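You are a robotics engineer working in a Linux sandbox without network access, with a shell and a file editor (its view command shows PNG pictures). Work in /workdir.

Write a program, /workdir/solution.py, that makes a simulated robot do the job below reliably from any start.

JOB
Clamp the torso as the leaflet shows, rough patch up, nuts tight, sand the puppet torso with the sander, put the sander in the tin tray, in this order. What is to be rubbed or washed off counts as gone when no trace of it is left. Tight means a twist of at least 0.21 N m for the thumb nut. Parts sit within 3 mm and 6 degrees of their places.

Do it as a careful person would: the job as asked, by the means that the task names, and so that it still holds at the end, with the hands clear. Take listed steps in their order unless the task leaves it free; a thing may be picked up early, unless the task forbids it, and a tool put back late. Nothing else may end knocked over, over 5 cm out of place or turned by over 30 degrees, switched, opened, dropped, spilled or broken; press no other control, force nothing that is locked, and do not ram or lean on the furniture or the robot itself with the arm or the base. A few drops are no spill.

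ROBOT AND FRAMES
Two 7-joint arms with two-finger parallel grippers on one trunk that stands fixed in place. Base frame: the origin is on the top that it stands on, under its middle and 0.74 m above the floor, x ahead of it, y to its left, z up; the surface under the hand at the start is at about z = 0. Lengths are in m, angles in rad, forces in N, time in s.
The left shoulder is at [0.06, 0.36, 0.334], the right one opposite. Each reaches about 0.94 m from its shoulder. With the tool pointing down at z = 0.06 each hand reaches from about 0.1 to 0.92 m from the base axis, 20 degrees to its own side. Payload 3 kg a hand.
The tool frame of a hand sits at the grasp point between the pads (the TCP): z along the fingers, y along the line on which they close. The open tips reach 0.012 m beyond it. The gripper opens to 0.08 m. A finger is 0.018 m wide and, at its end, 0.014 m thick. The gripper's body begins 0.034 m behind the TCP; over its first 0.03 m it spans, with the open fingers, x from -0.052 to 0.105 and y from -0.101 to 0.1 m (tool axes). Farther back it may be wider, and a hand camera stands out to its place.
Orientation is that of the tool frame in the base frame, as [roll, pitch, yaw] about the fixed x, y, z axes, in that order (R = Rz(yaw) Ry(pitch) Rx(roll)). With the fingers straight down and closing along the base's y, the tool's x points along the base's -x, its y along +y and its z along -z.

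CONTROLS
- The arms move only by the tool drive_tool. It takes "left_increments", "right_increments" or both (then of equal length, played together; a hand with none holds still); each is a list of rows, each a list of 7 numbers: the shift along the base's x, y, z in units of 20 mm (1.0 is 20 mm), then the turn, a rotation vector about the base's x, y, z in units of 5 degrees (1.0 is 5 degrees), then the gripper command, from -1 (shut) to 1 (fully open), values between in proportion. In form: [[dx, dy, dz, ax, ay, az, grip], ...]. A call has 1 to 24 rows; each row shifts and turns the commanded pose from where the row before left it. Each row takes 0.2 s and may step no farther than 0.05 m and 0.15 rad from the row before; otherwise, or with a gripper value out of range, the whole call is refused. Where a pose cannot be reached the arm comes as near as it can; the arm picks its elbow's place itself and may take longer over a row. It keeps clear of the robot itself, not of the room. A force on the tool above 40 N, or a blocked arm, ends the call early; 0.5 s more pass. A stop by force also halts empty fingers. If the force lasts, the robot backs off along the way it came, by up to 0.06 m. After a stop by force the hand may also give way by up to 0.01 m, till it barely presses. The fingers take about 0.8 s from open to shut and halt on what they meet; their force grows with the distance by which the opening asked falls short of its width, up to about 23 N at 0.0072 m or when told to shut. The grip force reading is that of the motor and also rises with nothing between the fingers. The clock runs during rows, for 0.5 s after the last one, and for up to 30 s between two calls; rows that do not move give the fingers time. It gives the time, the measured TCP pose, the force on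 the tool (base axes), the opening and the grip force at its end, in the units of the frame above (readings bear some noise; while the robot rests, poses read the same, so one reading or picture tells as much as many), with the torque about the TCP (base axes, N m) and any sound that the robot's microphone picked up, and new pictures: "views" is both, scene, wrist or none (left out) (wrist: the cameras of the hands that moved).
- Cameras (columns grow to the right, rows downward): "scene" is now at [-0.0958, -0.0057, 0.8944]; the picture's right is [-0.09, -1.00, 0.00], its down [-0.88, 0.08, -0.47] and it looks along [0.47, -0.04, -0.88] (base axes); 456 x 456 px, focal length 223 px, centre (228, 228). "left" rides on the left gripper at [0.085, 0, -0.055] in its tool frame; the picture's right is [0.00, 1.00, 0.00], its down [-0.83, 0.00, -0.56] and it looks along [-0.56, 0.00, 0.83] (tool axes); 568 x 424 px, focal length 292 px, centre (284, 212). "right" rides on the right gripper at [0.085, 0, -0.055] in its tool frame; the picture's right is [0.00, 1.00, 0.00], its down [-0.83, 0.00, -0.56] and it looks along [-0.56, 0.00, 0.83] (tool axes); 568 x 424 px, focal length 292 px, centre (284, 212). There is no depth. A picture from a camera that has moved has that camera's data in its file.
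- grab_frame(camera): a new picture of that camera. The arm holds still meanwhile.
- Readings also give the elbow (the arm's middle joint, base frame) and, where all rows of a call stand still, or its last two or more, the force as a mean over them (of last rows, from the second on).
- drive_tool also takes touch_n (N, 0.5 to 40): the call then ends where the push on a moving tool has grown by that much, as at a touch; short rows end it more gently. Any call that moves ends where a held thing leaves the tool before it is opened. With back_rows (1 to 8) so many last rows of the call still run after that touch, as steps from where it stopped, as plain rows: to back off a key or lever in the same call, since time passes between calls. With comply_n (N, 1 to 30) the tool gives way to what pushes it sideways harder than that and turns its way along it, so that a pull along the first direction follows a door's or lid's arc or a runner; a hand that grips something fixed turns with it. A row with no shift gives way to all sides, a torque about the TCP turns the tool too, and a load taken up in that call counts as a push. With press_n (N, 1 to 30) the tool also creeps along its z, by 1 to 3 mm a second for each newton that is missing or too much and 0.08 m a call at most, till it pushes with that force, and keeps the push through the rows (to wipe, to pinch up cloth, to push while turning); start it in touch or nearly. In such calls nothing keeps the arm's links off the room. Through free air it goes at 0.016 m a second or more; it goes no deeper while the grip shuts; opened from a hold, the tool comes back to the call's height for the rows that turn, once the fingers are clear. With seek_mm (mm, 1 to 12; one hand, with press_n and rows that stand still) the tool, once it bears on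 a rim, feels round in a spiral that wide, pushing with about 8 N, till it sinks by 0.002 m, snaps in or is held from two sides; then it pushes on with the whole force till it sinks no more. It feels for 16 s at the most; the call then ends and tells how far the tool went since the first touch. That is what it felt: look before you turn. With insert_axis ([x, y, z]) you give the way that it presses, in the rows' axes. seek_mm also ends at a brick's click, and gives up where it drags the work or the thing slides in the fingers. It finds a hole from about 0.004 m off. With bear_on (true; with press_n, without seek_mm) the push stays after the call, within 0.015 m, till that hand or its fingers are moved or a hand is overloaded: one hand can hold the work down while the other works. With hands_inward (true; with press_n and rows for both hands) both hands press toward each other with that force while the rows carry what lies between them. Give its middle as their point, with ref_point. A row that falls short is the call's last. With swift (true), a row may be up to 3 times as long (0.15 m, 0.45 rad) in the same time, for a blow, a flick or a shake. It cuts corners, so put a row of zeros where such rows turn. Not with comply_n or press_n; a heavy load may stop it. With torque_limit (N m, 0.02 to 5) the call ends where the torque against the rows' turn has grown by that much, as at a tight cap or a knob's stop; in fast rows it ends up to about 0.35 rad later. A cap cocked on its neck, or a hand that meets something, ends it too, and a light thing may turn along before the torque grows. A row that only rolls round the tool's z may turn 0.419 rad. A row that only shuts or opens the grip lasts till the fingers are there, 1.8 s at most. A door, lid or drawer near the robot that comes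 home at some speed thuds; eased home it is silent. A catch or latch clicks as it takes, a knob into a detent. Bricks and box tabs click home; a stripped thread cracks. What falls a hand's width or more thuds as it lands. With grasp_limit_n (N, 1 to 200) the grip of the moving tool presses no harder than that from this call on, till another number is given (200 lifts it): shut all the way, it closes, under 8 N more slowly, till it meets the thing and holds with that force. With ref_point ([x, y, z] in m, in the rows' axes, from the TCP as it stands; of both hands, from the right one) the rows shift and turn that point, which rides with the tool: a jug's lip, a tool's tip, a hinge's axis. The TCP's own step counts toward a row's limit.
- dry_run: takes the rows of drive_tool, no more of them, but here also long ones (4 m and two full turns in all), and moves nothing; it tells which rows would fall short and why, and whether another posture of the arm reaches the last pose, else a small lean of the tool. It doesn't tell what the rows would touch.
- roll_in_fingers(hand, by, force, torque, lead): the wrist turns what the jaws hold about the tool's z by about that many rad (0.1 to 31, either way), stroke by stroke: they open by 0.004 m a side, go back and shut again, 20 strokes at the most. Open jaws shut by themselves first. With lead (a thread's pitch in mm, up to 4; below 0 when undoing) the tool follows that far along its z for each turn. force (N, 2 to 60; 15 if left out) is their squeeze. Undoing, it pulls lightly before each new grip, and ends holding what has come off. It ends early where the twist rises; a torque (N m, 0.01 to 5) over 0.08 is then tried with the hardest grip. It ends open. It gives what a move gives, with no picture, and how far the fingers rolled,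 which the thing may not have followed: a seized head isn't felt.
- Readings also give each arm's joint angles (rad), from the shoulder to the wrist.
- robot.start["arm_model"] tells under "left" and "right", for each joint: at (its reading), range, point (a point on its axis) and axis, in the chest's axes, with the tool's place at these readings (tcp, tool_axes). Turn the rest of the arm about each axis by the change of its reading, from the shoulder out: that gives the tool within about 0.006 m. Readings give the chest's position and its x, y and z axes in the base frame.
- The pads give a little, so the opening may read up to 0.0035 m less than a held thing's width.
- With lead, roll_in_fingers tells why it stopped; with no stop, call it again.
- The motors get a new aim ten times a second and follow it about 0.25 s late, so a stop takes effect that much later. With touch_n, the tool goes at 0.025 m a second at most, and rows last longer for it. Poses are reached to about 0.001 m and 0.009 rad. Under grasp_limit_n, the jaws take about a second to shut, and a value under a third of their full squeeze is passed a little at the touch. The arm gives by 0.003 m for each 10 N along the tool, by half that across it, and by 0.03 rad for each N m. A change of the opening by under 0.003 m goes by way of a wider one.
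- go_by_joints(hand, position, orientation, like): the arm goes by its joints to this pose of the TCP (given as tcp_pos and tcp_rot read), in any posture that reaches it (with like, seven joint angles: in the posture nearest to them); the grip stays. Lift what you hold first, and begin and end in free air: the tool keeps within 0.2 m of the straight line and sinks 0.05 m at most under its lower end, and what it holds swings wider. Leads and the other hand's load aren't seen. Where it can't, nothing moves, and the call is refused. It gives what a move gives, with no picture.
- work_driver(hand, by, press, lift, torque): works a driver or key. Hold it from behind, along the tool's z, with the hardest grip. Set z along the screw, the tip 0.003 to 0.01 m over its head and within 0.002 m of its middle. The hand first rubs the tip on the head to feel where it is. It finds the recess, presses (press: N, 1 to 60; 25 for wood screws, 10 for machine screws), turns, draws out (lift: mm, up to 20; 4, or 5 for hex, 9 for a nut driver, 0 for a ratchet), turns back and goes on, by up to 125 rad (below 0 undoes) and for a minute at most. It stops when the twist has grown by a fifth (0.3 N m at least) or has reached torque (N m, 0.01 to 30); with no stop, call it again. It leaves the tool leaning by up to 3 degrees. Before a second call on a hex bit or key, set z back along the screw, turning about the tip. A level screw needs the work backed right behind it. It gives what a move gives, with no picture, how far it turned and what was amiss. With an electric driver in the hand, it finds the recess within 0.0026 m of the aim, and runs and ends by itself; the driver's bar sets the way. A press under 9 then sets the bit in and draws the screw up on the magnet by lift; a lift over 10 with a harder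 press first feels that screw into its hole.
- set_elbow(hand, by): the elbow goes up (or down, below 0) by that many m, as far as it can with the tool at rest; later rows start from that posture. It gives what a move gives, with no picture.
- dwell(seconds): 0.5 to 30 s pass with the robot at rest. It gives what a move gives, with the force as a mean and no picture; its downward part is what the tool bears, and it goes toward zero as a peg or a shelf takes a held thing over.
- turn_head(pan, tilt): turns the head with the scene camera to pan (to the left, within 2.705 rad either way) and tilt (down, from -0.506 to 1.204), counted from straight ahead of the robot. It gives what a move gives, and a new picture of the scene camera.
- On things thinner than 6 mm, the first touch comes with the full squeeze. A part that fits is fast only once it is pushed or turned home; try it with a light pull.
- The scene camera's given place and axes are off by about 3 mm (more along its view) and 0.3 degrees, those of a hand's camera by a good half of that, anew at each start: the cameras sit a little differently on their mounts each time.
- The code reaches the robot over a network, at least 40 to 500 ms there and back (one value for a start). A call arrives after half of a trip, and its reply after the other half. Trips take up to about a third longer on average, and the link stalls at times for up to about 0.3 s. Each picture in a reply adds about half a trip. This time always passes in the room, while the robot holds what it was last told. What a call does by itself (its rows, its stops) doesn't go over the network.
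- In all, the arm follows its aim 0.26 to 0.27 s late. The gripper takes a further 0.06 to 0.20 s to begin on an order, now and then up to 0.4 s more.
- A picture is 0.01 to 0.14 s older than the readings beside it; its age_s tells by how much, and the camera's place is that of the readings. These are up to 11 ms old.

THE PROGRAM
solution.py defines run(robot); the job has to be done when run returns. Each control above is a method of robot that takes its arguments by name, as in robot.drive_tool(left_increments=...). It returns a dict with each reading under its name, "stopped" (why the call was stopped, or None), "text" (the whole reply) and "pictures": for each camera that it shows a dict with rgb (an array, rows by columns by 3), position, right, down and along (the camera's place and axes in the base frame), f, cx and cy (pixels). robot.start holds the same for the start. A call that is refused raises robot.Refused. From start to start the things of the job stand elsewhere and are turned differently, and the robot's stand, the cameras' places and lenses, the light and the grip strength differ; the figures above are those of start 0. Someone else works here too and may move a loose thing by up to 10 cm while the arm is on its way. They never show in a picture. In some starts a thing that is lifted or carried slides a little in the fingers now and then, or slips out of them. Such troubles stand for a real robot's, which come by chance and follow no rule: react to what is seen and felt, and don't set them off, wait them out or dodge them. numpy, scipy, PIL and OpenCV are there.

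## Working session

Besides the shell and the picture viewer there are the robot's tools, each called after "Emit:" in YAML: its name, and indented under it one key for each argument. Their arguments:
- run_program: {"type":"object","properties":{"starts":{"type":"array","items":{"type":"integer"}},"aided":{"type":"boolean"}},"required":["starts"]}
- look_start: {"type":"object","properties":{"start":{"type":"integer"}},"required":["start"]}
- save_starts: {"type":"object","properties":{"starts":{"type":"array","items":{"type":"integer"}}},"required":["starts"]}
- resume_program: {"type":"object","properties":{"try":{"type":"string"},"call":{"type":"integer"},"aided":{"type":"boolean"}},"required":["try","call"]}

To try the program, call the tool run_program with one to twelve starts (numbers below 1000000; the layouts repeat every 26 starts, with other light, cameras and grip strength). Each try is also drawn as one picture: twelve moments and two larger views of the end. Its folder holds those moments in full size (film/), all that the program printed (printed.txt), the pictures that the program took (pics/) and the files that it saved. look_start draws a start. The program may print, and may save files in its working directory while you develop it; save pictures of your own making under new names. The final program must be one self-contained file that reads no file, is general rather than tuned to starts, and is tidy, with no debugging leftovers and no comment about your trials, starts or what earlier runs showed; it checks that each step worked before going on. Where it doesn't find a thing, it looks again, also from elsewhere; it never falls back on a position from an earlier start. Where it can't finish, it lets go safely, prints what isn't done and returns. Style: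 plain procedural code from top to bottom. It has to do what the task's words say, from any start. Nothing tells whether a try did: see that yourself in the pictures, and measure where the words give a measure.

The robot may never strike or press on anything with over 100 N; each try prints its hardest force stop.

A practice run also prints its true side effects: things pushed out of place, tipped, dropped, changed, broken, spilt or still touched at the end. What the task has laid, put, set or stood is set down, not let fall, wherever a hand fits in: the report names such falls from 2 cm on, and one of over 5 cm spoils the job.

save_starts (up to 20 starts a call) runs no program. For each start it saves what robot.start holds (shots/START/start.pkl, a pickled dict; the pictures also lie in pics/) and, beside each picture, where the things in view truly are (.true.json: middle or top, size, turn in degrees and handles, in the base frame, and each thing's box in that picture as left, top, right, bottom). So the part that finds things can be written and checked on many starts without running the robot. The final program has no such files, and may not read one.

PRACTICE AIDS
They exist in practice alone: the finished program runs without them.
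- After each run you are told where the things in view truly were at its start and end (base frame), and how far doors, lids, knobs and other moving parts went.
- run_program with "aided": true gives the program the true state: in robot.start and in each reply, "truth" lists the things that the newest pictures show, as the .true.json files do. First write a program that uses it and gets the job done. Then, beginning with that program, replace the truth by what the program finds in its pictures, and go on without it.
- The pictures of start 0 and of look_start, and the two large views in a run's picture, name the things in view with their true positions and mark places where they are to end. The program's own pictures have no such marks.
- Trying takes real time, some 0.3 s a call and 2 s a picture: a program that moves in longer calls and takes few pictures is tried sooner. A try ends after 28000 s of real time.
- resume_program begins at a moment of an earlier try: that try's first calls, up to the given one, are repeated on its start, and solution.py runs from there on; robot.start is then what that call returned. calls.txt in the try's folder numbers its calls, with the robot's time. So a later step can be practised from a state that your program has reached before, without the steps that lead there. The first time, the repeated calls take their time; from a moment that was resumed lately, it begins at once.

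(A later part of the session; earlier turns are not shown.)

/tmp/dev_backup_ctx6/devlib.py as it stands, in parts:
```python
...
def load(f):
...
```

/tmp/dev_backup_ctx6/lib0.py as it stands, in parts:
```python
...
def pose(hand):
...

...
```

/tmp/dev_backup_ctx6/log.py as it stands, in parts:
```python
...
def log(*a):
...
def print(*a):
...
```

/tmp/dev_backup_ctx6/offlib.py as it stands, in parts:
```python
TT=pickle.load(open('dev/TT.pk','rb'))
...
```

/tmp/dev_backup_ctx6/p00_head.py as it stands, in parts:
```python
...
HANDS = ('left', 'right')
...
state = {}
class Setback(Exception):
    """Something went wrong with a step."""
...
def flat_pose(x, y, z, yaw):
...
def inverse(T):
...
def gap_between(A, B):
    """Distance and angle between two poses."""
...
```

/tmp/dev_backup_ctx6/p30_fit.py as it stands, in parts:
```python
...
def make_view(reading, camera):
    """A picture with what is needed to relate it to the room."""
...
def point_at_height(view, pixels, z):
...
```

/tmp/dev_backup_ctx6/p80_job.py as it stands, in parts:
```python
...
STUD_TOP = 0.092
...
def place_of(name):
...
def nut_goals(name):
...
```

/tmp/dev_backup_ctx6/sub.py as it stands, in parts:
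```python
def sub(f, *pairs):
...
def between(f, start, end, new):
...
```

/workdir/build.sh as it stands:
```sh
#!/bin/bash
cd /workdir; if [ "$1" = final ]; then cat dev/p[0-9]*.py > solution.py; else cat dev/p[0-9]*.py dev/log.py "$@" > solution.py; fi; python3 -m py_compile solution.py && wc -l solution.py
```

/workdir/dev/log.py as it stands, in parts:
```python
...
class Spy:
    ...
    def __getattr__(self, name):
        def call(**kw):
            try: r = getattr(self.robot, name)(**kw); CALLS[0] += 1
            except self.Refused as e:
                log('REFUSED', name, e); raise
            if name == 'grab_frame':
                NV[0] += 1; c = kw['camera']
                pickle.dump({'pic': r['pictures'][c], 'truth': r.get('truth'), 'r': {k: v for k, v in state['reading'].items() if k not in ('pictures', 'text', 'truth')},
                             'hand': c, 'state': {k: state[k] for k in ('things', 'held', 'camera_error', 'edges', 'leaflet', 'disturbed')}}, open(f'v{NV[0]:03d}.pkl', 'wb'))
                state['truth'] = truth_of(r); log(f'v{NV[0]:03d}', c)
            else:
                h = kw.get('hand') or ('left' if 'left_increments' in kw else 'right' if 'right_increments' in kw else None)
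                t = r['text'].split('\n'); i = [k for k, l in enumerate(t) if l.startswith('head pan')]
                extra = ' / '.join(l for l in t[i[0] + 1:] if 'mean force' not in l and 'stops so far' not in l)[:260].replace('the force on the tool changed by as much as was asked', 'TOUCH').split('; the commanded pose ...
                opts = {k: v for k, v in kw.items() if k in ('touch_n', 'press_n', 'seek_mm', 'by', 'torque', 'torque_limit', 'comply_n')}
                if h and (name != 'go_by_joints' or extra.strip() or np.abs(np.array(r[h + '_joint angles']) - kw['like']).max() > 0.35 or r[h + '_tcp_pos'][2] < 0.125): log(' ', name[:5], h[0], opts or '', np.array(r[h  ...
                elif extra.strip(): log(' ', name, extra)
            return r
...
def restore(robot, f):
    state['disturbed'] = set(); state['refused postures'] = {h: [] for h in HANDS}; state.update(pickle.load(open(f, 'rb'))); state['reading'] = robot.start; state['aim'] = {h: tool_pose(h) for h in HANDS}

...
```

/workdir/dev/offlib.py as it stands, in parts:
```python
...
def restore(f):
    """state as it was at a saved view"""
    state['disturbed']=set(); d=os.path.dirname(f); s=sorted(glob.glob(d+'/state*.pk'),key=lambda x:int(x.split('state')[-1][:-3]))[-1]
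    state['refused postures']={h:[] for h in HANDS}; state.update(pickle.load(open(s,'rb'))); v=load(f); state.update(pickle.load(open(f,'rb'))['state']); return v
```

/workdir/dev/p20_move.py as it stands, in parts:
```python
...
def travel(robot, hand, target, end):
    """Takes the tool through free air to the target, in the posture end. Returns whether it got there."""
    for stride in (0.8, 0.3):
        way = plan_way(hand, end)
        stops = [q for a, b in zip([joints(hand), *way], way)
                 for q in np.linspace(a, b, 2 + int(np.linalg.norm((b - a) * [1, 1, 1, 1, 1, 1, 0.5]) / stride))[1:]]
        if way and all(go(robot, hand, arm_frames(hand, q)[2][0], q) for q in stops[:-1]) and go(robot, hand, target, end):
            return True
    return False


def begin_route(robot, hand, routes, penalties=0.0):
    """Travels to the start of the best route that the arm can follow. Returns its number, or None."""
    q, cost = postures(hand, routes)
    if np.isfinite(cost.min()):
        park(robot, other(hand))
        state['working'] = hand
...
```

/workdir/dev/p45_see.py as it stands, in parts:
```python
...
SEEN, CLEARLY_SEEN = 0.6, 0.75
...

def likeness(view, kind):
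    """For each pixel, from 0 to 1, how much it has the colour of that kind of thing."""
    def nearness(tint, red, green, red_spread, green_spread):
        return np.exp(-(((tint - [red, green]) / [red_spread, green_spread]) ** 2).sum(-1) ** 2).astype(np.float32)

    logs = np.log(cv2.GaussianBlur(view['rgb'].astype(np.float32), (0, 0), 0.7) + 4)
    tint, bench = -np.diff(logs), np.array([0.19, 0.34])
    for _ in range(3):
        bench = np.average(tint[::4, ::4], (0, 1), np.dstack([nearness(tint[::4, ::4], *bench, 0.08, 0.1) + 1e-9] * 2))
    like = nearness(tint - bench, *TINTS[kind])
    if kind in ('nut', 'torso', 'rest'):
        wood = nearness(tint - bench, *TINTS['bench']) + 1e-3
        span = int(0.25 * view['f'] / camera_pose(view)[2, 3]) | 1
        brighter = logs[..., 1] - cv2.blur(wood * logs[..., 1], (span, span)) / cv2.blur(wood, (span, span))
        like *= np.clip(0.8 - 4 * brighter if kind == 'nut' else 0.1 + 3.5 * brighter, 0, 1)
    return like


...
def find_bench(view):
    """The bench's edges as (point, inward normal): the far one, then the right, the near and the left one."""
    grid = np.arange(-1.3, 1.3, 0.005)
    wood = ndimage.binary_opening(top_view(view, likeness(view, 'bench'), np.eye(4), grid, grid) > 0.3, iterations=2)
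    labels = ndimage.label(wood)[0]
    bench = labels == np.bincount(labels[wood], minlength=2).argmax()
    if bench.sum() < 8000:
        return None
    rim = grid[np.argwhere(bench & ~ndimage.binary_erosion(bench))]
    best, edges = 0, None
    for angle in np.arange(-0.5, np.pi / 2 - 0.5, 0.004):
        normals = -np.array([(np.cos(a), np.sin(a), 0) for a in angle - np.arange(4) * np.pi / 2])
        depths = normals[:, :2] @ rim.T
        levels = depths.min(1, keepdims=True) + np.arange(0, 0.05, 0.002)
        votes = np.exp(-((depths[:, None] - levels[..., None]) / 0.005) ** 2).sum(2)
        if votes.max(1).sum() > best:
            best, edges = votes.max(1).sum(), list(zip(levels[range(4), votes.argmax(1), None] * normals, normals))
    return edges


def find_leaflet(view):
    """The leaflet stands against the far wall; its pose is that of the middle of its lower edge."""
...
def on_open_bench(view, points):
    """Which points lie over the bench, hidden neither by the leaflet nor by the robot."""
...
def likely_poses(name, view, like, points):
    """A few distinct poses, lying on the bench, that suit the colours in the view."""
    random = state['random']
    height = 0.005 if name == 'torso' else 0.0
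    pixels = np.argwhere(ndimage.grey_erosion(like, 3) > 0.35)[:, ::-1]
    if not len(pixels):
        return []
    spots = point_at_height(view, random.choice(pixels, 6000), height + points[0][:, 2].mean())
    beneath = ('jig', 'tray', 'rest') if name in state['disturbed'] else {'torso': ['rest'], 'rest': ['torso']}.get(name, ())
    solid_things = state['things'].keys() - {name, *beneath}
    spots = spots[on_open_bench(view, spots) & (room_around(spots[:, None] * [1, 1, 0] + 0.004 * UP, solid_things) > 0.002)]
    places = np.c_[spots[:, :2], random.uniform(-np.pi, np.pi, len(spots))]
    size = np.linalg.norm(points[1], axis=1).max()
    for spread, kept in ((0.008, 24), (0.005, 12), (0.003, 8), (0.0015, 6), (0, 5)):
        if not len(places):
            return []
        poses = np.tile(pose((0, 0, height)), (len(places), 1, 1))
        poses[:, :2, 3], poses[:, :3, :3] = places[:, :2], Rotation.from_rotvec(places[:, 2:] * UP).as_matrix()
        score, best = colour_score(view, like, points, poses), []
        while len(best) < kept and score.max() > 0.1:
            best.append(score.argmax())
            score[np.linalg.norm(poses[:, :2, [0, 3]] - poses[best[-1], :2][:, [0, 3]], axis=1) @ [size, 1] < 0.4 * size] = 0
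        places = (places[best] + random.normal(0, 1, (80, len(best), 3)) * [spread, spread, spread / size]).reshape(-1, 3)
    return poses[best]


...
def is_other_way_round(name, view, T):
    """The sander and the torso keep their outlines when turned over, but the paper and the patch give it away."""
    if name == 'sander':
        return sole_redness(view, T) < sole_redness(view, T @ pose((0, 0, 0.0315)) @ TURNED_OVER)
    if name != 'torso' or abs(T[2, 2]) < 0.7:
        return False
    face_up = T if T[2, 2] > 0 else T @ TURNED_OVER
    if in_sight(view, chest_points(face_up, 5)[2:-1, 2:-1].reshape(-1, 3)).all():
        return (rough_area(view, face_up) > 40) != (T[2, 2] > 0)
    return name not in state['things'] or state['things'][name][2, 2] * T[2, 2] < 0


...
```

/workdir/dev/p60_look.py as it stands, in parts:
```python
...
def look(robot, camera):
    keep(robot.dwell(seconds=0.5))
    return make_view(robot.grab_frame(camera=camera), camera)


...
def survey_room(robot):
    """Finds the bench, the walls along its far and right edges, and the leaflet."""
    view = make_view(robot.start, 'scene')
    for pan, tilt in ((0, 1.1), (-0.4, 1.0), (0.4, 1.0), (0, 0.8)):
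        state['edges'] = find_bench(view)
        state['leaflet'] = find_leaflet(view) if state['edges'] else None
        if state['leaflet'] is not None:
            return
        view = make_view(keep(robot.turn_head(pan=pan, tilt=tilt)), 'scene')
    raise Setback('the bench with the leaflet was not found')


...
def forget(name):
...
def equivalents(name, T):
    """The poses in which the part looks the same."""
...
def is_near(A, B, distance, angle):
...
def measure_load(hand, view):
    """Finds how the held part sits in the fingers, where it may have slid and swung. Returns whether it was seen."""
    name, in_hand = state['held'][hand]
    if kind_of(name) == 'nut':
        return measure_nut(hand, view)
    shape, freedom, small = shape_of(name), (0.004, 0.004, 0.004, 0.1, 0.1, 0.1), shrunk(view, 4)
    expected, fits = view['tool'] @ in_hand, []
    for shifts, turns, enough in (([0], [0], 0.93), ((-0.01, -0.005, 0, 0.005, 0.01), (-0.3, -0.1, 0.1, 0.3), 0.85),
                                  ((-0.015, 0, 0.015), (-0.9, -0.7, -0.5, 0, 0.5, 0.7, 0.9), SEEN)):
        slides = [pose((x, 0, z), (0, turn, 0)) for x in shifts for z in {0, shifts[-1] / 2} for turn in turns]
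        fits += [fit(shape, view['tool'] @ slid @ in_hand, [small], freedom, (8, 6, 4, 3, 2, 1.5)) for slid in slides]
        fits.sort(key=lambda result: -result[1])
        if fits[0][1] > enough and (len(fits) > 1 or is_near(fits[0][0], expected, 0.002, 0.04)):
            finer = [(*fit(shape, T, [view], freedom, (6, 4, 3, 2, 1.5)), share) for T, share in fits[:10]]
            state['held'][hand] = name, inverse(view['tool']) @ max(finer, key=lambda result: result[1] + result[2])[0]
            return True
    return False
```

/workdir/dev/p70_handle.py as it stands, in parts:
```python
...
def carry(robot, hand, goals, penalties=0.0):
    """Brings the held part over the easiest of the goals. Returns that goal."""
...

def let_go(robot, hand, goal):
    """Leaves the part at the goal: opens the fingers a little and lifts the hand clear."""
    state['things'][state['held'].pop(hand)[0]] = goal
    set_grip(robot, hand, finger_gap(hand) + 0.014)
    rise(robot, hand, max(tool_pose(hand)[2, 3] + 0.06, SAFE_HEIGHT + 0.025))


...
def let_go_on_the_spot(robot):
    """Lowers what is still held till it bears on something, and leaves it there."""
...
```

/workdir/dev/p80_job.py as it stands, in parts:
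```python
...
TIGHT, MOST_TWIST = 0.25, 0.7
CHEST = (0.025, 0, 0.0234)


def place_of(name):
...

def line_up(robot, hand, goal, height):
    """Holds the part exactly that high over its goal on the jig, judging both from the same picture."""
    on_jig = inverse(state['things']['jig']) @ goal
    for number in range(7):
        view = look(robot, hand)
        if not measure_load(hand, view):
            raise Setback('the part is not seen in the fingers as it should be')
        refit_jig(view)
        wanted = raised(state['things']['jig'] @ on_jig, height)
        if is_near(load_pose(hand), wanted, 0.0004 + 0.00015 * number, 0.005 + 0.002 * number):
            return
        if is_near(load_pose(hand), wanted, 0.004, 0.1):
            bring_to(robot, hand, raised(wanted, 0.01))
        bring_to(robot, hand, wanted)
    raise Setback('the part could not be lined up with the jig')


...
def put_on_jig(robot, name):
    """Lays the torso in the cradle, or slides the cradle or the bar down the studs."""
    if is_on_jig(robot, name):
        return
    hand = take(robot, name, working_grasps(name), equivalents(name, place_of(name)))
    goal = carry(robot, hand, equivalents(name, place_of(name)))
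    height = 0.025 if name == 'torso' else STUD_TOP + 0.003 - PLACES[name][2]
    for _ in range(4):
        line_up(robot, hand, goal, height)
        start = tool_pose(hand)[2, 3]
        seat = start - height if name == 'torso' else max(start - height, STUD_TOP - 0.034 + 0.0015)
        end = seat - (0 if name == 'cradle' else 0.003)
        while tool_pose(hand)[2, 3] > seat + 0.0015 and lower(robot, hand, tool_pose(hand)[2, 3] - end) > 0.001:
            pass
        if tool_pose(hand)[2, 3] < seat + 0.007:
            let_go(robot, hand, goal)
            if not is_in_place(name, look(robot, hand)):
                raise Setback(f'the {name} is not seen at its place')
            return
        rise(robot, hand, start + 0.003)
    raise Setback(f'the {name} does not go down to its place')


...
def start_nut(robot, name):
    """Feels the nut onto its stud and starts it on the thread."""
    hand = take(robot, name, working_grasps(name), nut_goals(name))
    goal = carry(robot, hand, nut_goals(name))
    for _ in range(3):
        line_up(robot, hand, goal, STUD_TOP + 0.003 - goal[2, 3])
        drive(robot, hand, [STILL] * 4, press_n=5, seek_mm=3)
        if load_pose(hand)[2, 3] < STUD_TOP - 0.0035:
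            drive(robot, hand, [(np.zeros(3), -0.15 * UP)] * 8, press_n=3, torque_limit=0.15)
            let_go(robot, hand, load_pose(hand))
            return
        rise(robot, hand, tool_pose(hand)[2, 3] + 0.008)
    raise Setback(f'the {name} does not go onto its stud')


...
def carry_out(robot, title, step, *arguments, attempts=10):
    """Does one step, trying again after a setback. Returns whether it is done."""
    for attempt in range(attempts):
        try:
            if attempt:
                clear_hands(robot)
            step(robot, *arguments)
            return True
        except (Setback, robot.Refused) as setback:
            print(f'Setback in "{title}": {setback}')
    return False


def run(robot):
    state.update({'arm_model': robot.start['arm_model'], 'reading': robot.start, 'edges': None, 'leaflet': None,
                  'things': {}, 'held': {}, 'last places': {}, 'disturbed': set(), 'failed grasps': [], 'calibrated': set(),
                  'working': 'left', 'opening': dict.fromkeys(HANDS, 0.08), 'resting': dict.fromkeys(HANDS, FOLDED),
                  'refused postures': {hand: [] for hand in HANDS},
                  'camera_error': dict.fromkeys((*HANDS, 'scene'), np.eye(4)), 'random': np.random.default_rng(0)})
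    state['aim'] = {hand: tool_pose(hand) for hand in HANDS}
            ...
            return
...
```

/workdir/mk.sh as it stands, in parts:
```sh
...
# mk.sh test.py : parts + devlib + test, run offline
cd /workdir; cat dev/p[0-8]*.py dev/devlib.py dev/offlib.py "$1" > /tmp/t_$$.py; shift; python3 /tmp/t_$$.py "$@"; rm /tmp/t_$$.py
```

View /workdir/v/a.png

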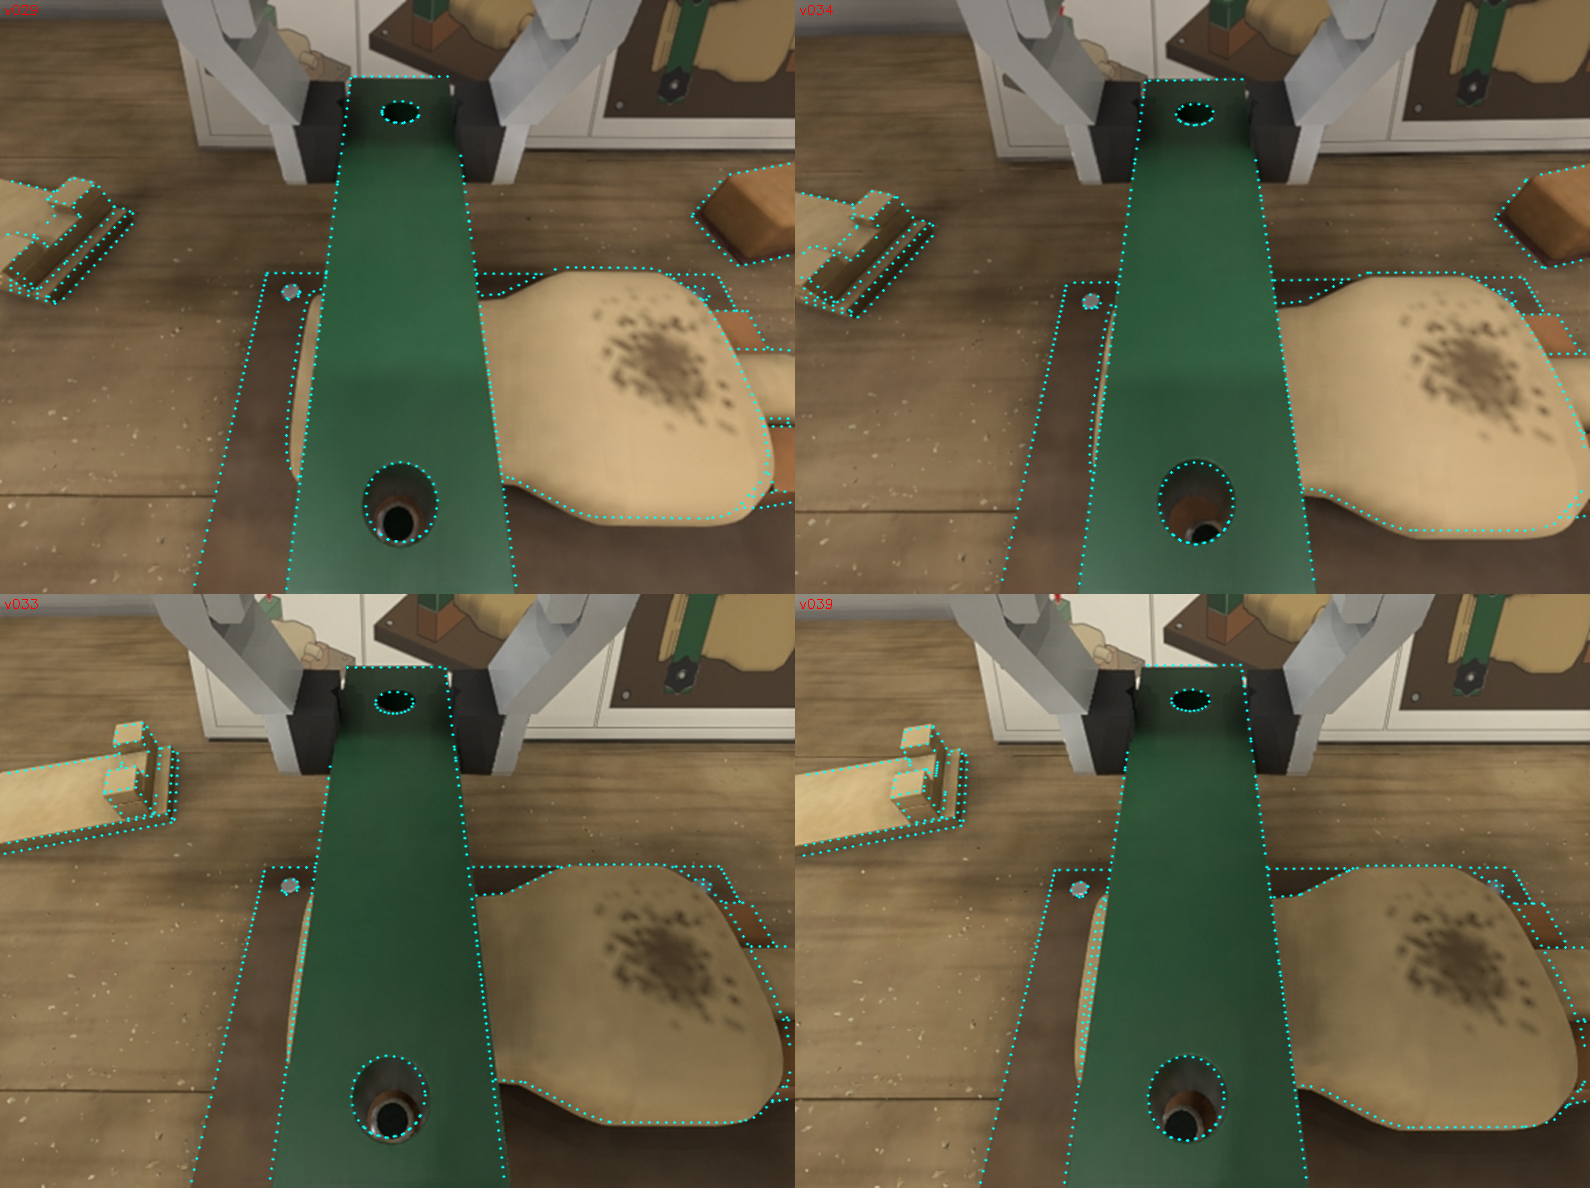

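```bash
cd /workdir && cat > /tmp/e4.py <<'E'
exec(open('dev/sub.py').read())
sub('dev/p45_see.py',
("""def likeness(view, kind):
""","""def colour_logs(view):
    return np.log(cv2.GaussianBlur(view['rgb'].astype(np.float32), (0, 0), 0.7) + 4)


def bench_tint(view):
    \"\"\"The commonest colour on the bench in a wide view, which gives away the camera's colour cast.\"\"\"
    tints = -np.diff(colour_logs(view))[::6, ::6]
    points = point_at_height(view, 6 * np.argwhere(np.ones(tints.shape[:2]))[:, ::-1], 0)
    on_bench = on_open_bench(view, points) if 'tool' in view else np.linalg.norm(points - (0.22, -0.05, 0), axis=1) < 0.25
    tints = tints.reshape(-1, 2)[on_bench if on_bench.any() else ...]
    return tints[np.exp(-(cdist(tints, tints) / 0.04) ** 2).sum(1).argmax()]


def likeness(view, kind):
"""),
("""    logs = np.log(cv2.GaussianBlur(view['rgb'].astype(np.float32), (0, 0), 0.7) + 4)
    tint, bench = -np.diff(logs), np.array([0.19, 0.34])
""","""    logs = colour_logs(view)
    tint, bench = -np.diff(logs), state['bench tint'][view['camera']]
"""),
("    if bench.sum() < 8000:\n","    if not 8000 < bench.sum() < 60000:\n"))
sub('dev/p60_look.py',
("""    return make_view(robot.grab_frame(camera=camera), camera)
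""","""    view = make_view(robot.grab_frame(camera=camera), camera)
    if camera not in state['bench tint']:
        state['bench tint'][camera] = bench_tint(view)
    return view
"""),
("""        state['edges'] = find_bench(view)
""","""        state['bench tint']['scene'] = bench_tint(view)
        state['edges'] = find_bench(view)
"""))
between('dev/p60_look.py',"    expected, fits = view['tool'] @ in_hand, []","    return False\n",
"""    expected, fits = view['tool'] @ in_hand, []

    def merit(result):
        return result[1] - np.dot(gap_between(result[0], expected), (2, 0.2))

    for shifts, turns, enough in (([0], [0], 0.92), ((-0.01, -0.005, 0, 0.005, 0.01), (-0.3, -0.1, 0.1, 0.3), 0.84),
                                  ((-0.015, 0, 0.015), (-0.9, -0.7, -0.5, 0, 0.5, 0.7, 0.9), SEEN)):
        slides = [pose((x, 0, z), (0, turn, 0)) for x in shifts for z in {0, shifts[-1] / 2} for turn in turns]
        fits += [fit(shape, view['tool'] @ slid @ in_hand, [small], freedom, (8, 6, 4, 3, 2, 1.5)) for slid in slides]
        fits.sort(key=merit, reverse=True)
        if merit(fits[0]) > enough and (len(fits) > 1 or is_near(fits[0][0], expected, 0.002, 0.04)):
            finer = [(*fit(shape, T, [view], freedom, (6, 4, 3, 2, 1.5)), share) for T, share in fits[:10]]
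            state['held'][hand] = name, inverse(view['tool']) @ max(finer, key=lambda result: merit(result) + result[2])[0]
            return True
""")
sub('dev/p70_handle.py',
("""    if not len(places):
        raise Setback(f'there is no free place""","""    if not len(places):
        let_go_on_the_spot(robot)
        forget(name)
        raise Setback(f'there is no free place"""))
sub('dev/p20_move.py',
("""            return True
    return False


def begin_route""","""            return True
        if way and state['reading']['stopped']:
            state['bumps'] += 1
            state['refused postures'][hand].append(end)
            raise Setback(f'the {hand} arm met something on its way')
    return False


def begin_route"""))
sub('dev/p80_job.py',
("""def line_up(robot, hand, goal, height):
    \"\"\"Holds the part exactly that high over its goal on the jig, judging both from the same picture.\"\"\"
    on_jig = inverse(state['things']['jig']) @ goal
""","""def line_up(robot, hand, on_jig, height):
    \"\"\"Holds the part exactly that high over a pose in the jig's frame, judging part and jig from the same picture.\"\"\"
"""),
("""    goal = carry(robot, hand, equivalents(name, place_of(name)))
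""","""    on_jig = inverse(state['things']['jig']) @ carry(robot, hand, equivalents(name, place_of(name)))
"""),
("        line_up(robot, hand, goal, height)\n","        line_up(robot, hand, on_jig, height)\n"),
("            let_go(robot, hand, goal)\n","            let_go(robot, hand, state['things']['jig'] @ on_jig)\n"),
("    goal = carry(robot, hand, nut_goals(name))\n","    on_jig = inverse(state['things']['jig']) @ carry(robot, hand, nut_goals(name))\n"),
("line_up(robot, hand, goal, STUD_TOP + 0.003 - goal[2, 3])","line_up(robot, hand, on_jig, STUD_TOP + 0.003 - on_jig[2, 3])"),
("""            print(f'Setback in "{title}": {setback}')
""","""            print(f'Setback in "{title}": {setback}')
            if state['bumps'] >= MOST_BUMPS:
                break
"""),
("CHEST = (0.025, 0, 0.0234)\n","CHEST = (0.025, 0, 0.0234)\nMOST_BUMPS = 4\n"),
("""'refused postures': {hand: [] for hand in HANDS},
""","""'refused postures': {hand: [] for hand in HANDS}, 'bumps': 0, 'bench tint': {},
"""))
sub('dev/log.py',("'edges', 'leaflet', 'disturbed')","'edges', 'leaflet', 'disturbed', 'bench tint')"),
("state['disturbed'] = set(); ","state['disturbed'] = set(); state['bumps'] = 0; state['bench tint'] = dict.fromkeys(HANDS, np.array([0.19, 0.34])); "))
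sub('dev/offlib.py',("state['disturbed']=set(); ","state['disturbed']=set(); state['bench tint']=dict.fromkeys(HANDS,np.array([0.19,0.34])); "))
E
cat dev/sub.py; python3 /tmp/e4.py; sed -n '/^def measure_load/,$p' dev/p60_look.py
cat > dev/t51.py <<'E'
import sys
_f=fit; SH=[0]
def fit(*a,**k):
    r=_f(*a,**k); SH[0]=r[1]; return r
for s in sys.argv[1:]:
    st=pickle.load(open(f'shots/{s}/start.pkl','rb'))
    state.update(arm_model=st['arm_model'],reading=st,camera_error=dict.fromkeys((*HANDS,'scene'),np.eye(4)),held={},things={})
    v=make_view(st,'scene'); state['bench tint']={'scene':bench_tint(v)}; e=state['edges']=find_bench(v); L=find_leaflet(v) if e else None
    t=[t for t in TT[int(s)%26] if t['name']=='leaflet'][0]
    F=flat_pose(t['centre'][0],t['centre'][1],0,np.radians(t['yaw']))@pose((0,-0.0965,0))
    print(s,np.round(state['bench tint']['scene'],2),None if e is None else [round(float((p-F[:3,3])@n),3) for p,n in e],'%.2f'%SH[0],None if L is None else np.round(np.array(gap_between(L,F))*[1000,57.3],1))
E
./mk.sh dev/t51.py $(seq 0 25) > /tmp/a.txt & ./mk.sh dev/t51.py 37 38 $(seq 100 119); wait; cat /tmp/a.txt
```

```text
def sub(f, *pairs):
    s=open(f).read()
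    for a,b in pairs:
        assert s.count(a)==1, (f,a,s.count(a))
        s=s.replace(a,b)
    open(f,'w').write(s)
def between(f, start, end, new):
    s=open(f).read(); a=s.index(start); b=s.index(end, a)
    open(f,'w').write(s[:a]+new+s[b:])
def measure_load(hand, view):
    """Finds how the held part sits in the fingers, where it may have slid and swung. Returns whether it was seen."""
    name, in_hand = state['held'][hand]
    if kind_of(name) == 'nut':
        return measure_nut(hand, view)
    shape, freedom, small = shape_of(name), (0.004, 0.004, 0.004, 0.1, 0.1, 0.1), shrunk(view, 4)
    expected, fits = view['tool'] @ in_hand, []

    def merit(result):
        return result[1] - np.dot(gap_between(result[0], expected), (2, 0.2))

    for shifts, turns, enough in (([0], [0], 0.92), ((-0.01, -0.005, 0, 0.005, 0.01), (-0.3, -0.1, 0.1, 0.3), 0.84),
                                  ((-0.015, 0, 0.015), (-0.9, -0.7, -0.5, 0, 0.5, 0.7, 0.9), SEEN)):
        slides = [pose((x, 0, z), (0, turn, 0)) for x in shifts for z in {0, shifts[-1] / 2} for turn in turns]
        fits += [fit(shape, view['tool'] @ slid @ in_hand, [small], freedom, (8, 6, 4, 3, 2, 1.5)) for slid in slides]
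        fits.sort(key=merit, reverse=True)
        if merit(fits[0]) > enough and (len(fits) > 1 or is_near(fits[0][0], expected, 0.002, 0.04)):
            finer = [(*fit(shape, T, [view], freedom, (6, 4, 3, 2, 1.5)), share) for T, share in fits[:10]]
            state['held'][hand] = name, inverse(view['tool']) @ max(finer, key=lambda result: merit(result) + result[2])[0]
            return True
    return False
37 [0.33 0.43] [-0.197, -0.559, -0.623, -0.637] 0.89 [5.  0.2]
38 [0.19 0.34] [-0.197, -0.555, -0.627, -0.641] 0.84 [7.9 0.4]
100 [0.2 0.3] [-0.189, -0.554, -0.625, -0.637] 0.83 [4.7 0.3]
101 [0.22 0.31] [-0.203, -0.54, -0.618, -0.652] 0.92 [10.2  0.9]
102 [0.21 0.32] [-0.2, -0.569, -0.621, -0.629] 0.79 [5.2 0.2]
103 [0.21 0.36] [-0.199, -0.576, -0.622, -0.624] 0.71 [9.5 0.5]
104 [0.2  0.35] [-0.196, -0.555, -0.625, -0.644] 0.85 [6.9 0.2]
105 [0.22 0.38] [-0.194, -0.548, -0.624, -0.64] 0.90 [8.4 0.4]
106 [0.22 0.38] [-0.195, -0.56, -0.625, -0.632] 0.92 [1.6 0.6]
107 [0.24 0.38] [-0.203, -0.572, -0.623, -0.635] 0.68 [10.3  0.4]
108 [0.22 0.31] [-0.193, -0.563, -0.63, -0.635] 0.78 [2.2 0.4]
109 [0.21 0.32] [-0.2, -0.568, -0.623, -0.627] 0.83 [6.4 0.5]
110 [0.2 0.3] [-0.197, -0.563, -0.623, -0.633] 0.87 [5.5 0.6]
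111 [0.26 0.43] [-0.207, -0.553, -0.621, -0.646] 0.75 [10.8  0.4]
112 [0.19 0.37] [-0.196, -0.553, -0.625, -0.638] 0.82 [6.3 0.2]
113 [0.22 0.38] [-0.196, -0.551, -0.623, -0.639] 0.94 [9.2 0.3]
114 [0.23 0.29] [-0.21, -0.565, -0.617, -0.641] 0.73 [10.2  1.2]
115 [0.21 0.34] [-0.203, -0.562, -0.621, -0.637] 1.00 [8.5 0.1]
116 [0.18 0.29] [-0.204, -0.563, -0.621, -0.635] 0.79 [7.9 0.7]
117 [0.21 0.34] [-0.194, -0.553, -0.623, -0.636] 0.95 [6.  0.2]
118 [0.21 0.33] [-0.209, -0.563, -0.615, -0.639] 0.79 [7.  1.6]
119 [0.16 0.31] [-0.174, -0.529, -0.645, -0.666] 0.79 [38.5  0.6]
0 [0.22 0.37] [-0.203, -0.573, -0.621, -0.627] 0.92 [10.5  0.2]
1 [0.18 0.34] [-0.204, -0.565, -0.626, -0.637] 0.66 [7.9 0.4]
2 [0.2  0.33] [-0.194, -0.556, -0.627, -0.636] 0.82 [4.4 0.5]
3 [0.21 0.35] [-0.194, -0.566, -0.625, -0.631] 0.85 [3.9 0.1]
4 [0.21 0.32] [-0.197, -0.558, -0.622, -0.632] 0.89 [3.6 0.2]
5 [0.16 0.3 ] [-0.195, -0.557, -0.626, -0.637] 0.80 [4.4 0.5]
6 [0.21 0.39] [-0.199, -0.571, -0.626, -0.632] 0.84 [4.9 0.4]
7 [0.19 0.34] [-0.2, -0.57, -0.625, -0.634] 0.70 [10.8  0.8]
8 [0.18 0.31] [-0.201, -0.567, -0.622, -0.63] 0.89 [8.6 0.5]
9 [0.17 0.34] [-0.206, -0.568, -0.623, -0.64] 0.63 [13.7  0.1]
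10 [0.2  0.37] [-0.191, -0.553, -0.625, -0.634] 0.65 [5. 1.]
11 [0.17 0.35] [-0.199, -0.563, -0.624, -0.637] 0.83 [6.4 0.1]
12 [0.24 0.36] [-0.201, -0.563, -0.62, -0.633] 0.82 [5.9 0.5]
13 [0.19 0.31] [-0.192, -0.559, -0.627, -0.638] 0.80 [5.8 0.3]
14 [0.22 0.33] [-0.203, -0.561, -0.616, -0.636] 0.70 [0.6 0.8]
15 [0.18 0.27] [-0.181, -0.521, -0.645, -0.684] 0.73 [46.   0.9]
16 [0.2  0.39] [-0.2, -0.56, -0.622, -0.638] 0.89 [7.2 0.5]
17 [0.19 0.34] [-0.199, -0.563, -0.627, -0.635] 0.83 [2.7 0.2]
18 [0.22 0.35] [-0.204, -0.565, -0.623, -0.636] 0.60 [10.9  0.8]
19 [0.18 0.29] [-0.204, -0.564, -0.62, -0.635] 0.82 [5.8 1.7]
20 [0.17 0.32] [-0.202, -0.563, -0.623, -0.636] 0.78 [6.6 0.3]
21 [0.17 0.29] [-0.201, -0.579, -0.624, -0.621] 0.81 [5.7 0.7]
22 [0.19 0.32] [-0.201, -0.556, -0.621, -0.64] 0.82 [6.3 0.3]
23 [0.18 0.34] [-0.201, -0.532, -0.623, -0.667] 0.82 [10.6  0.3]
24 [0.23 0.38] [-0.204, -0.57, -0.622, -0.634] 0.65 [7.5 0.3]
25 [0.11 0.28] [-0.193, -0.559, -0.626, -0.632] 0.76 [1.4 0.7]
```

```bash
cd /workdir; cat build.sh; wc -l dev/p*.py dev/log.py; ./build.sh; wc -l solution.py; ls runs | tail -5
```

```text
#!/bin/bash
cd /workdir; if [ "$1" = final ]; then cat dev/p[0-9]*.py > solution.py; else cat dev/p[0-9]*.py dev/log.py "$@" > solution.py; fi; python3 -m py_compile solution.py && wc -l solution.py
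   68 dev/p00_head.py
  137 dev/p10_kin.py
  186 dev/p20_move.py
  207 dev/p30_fit.py
   87 dev/p40_shapes.py
  238 dev/p45_see.py
  138 dev/p50_grasp.py
  141 dev/p60_look.py
  245 dev/p70_handle.py
  302 dev/p80_job.py
   93 dev/log.py
 1842 total
1842 solution.py
1842 solution.py
056_start37
056_start38
056_start39
056_start41
056_start43
```

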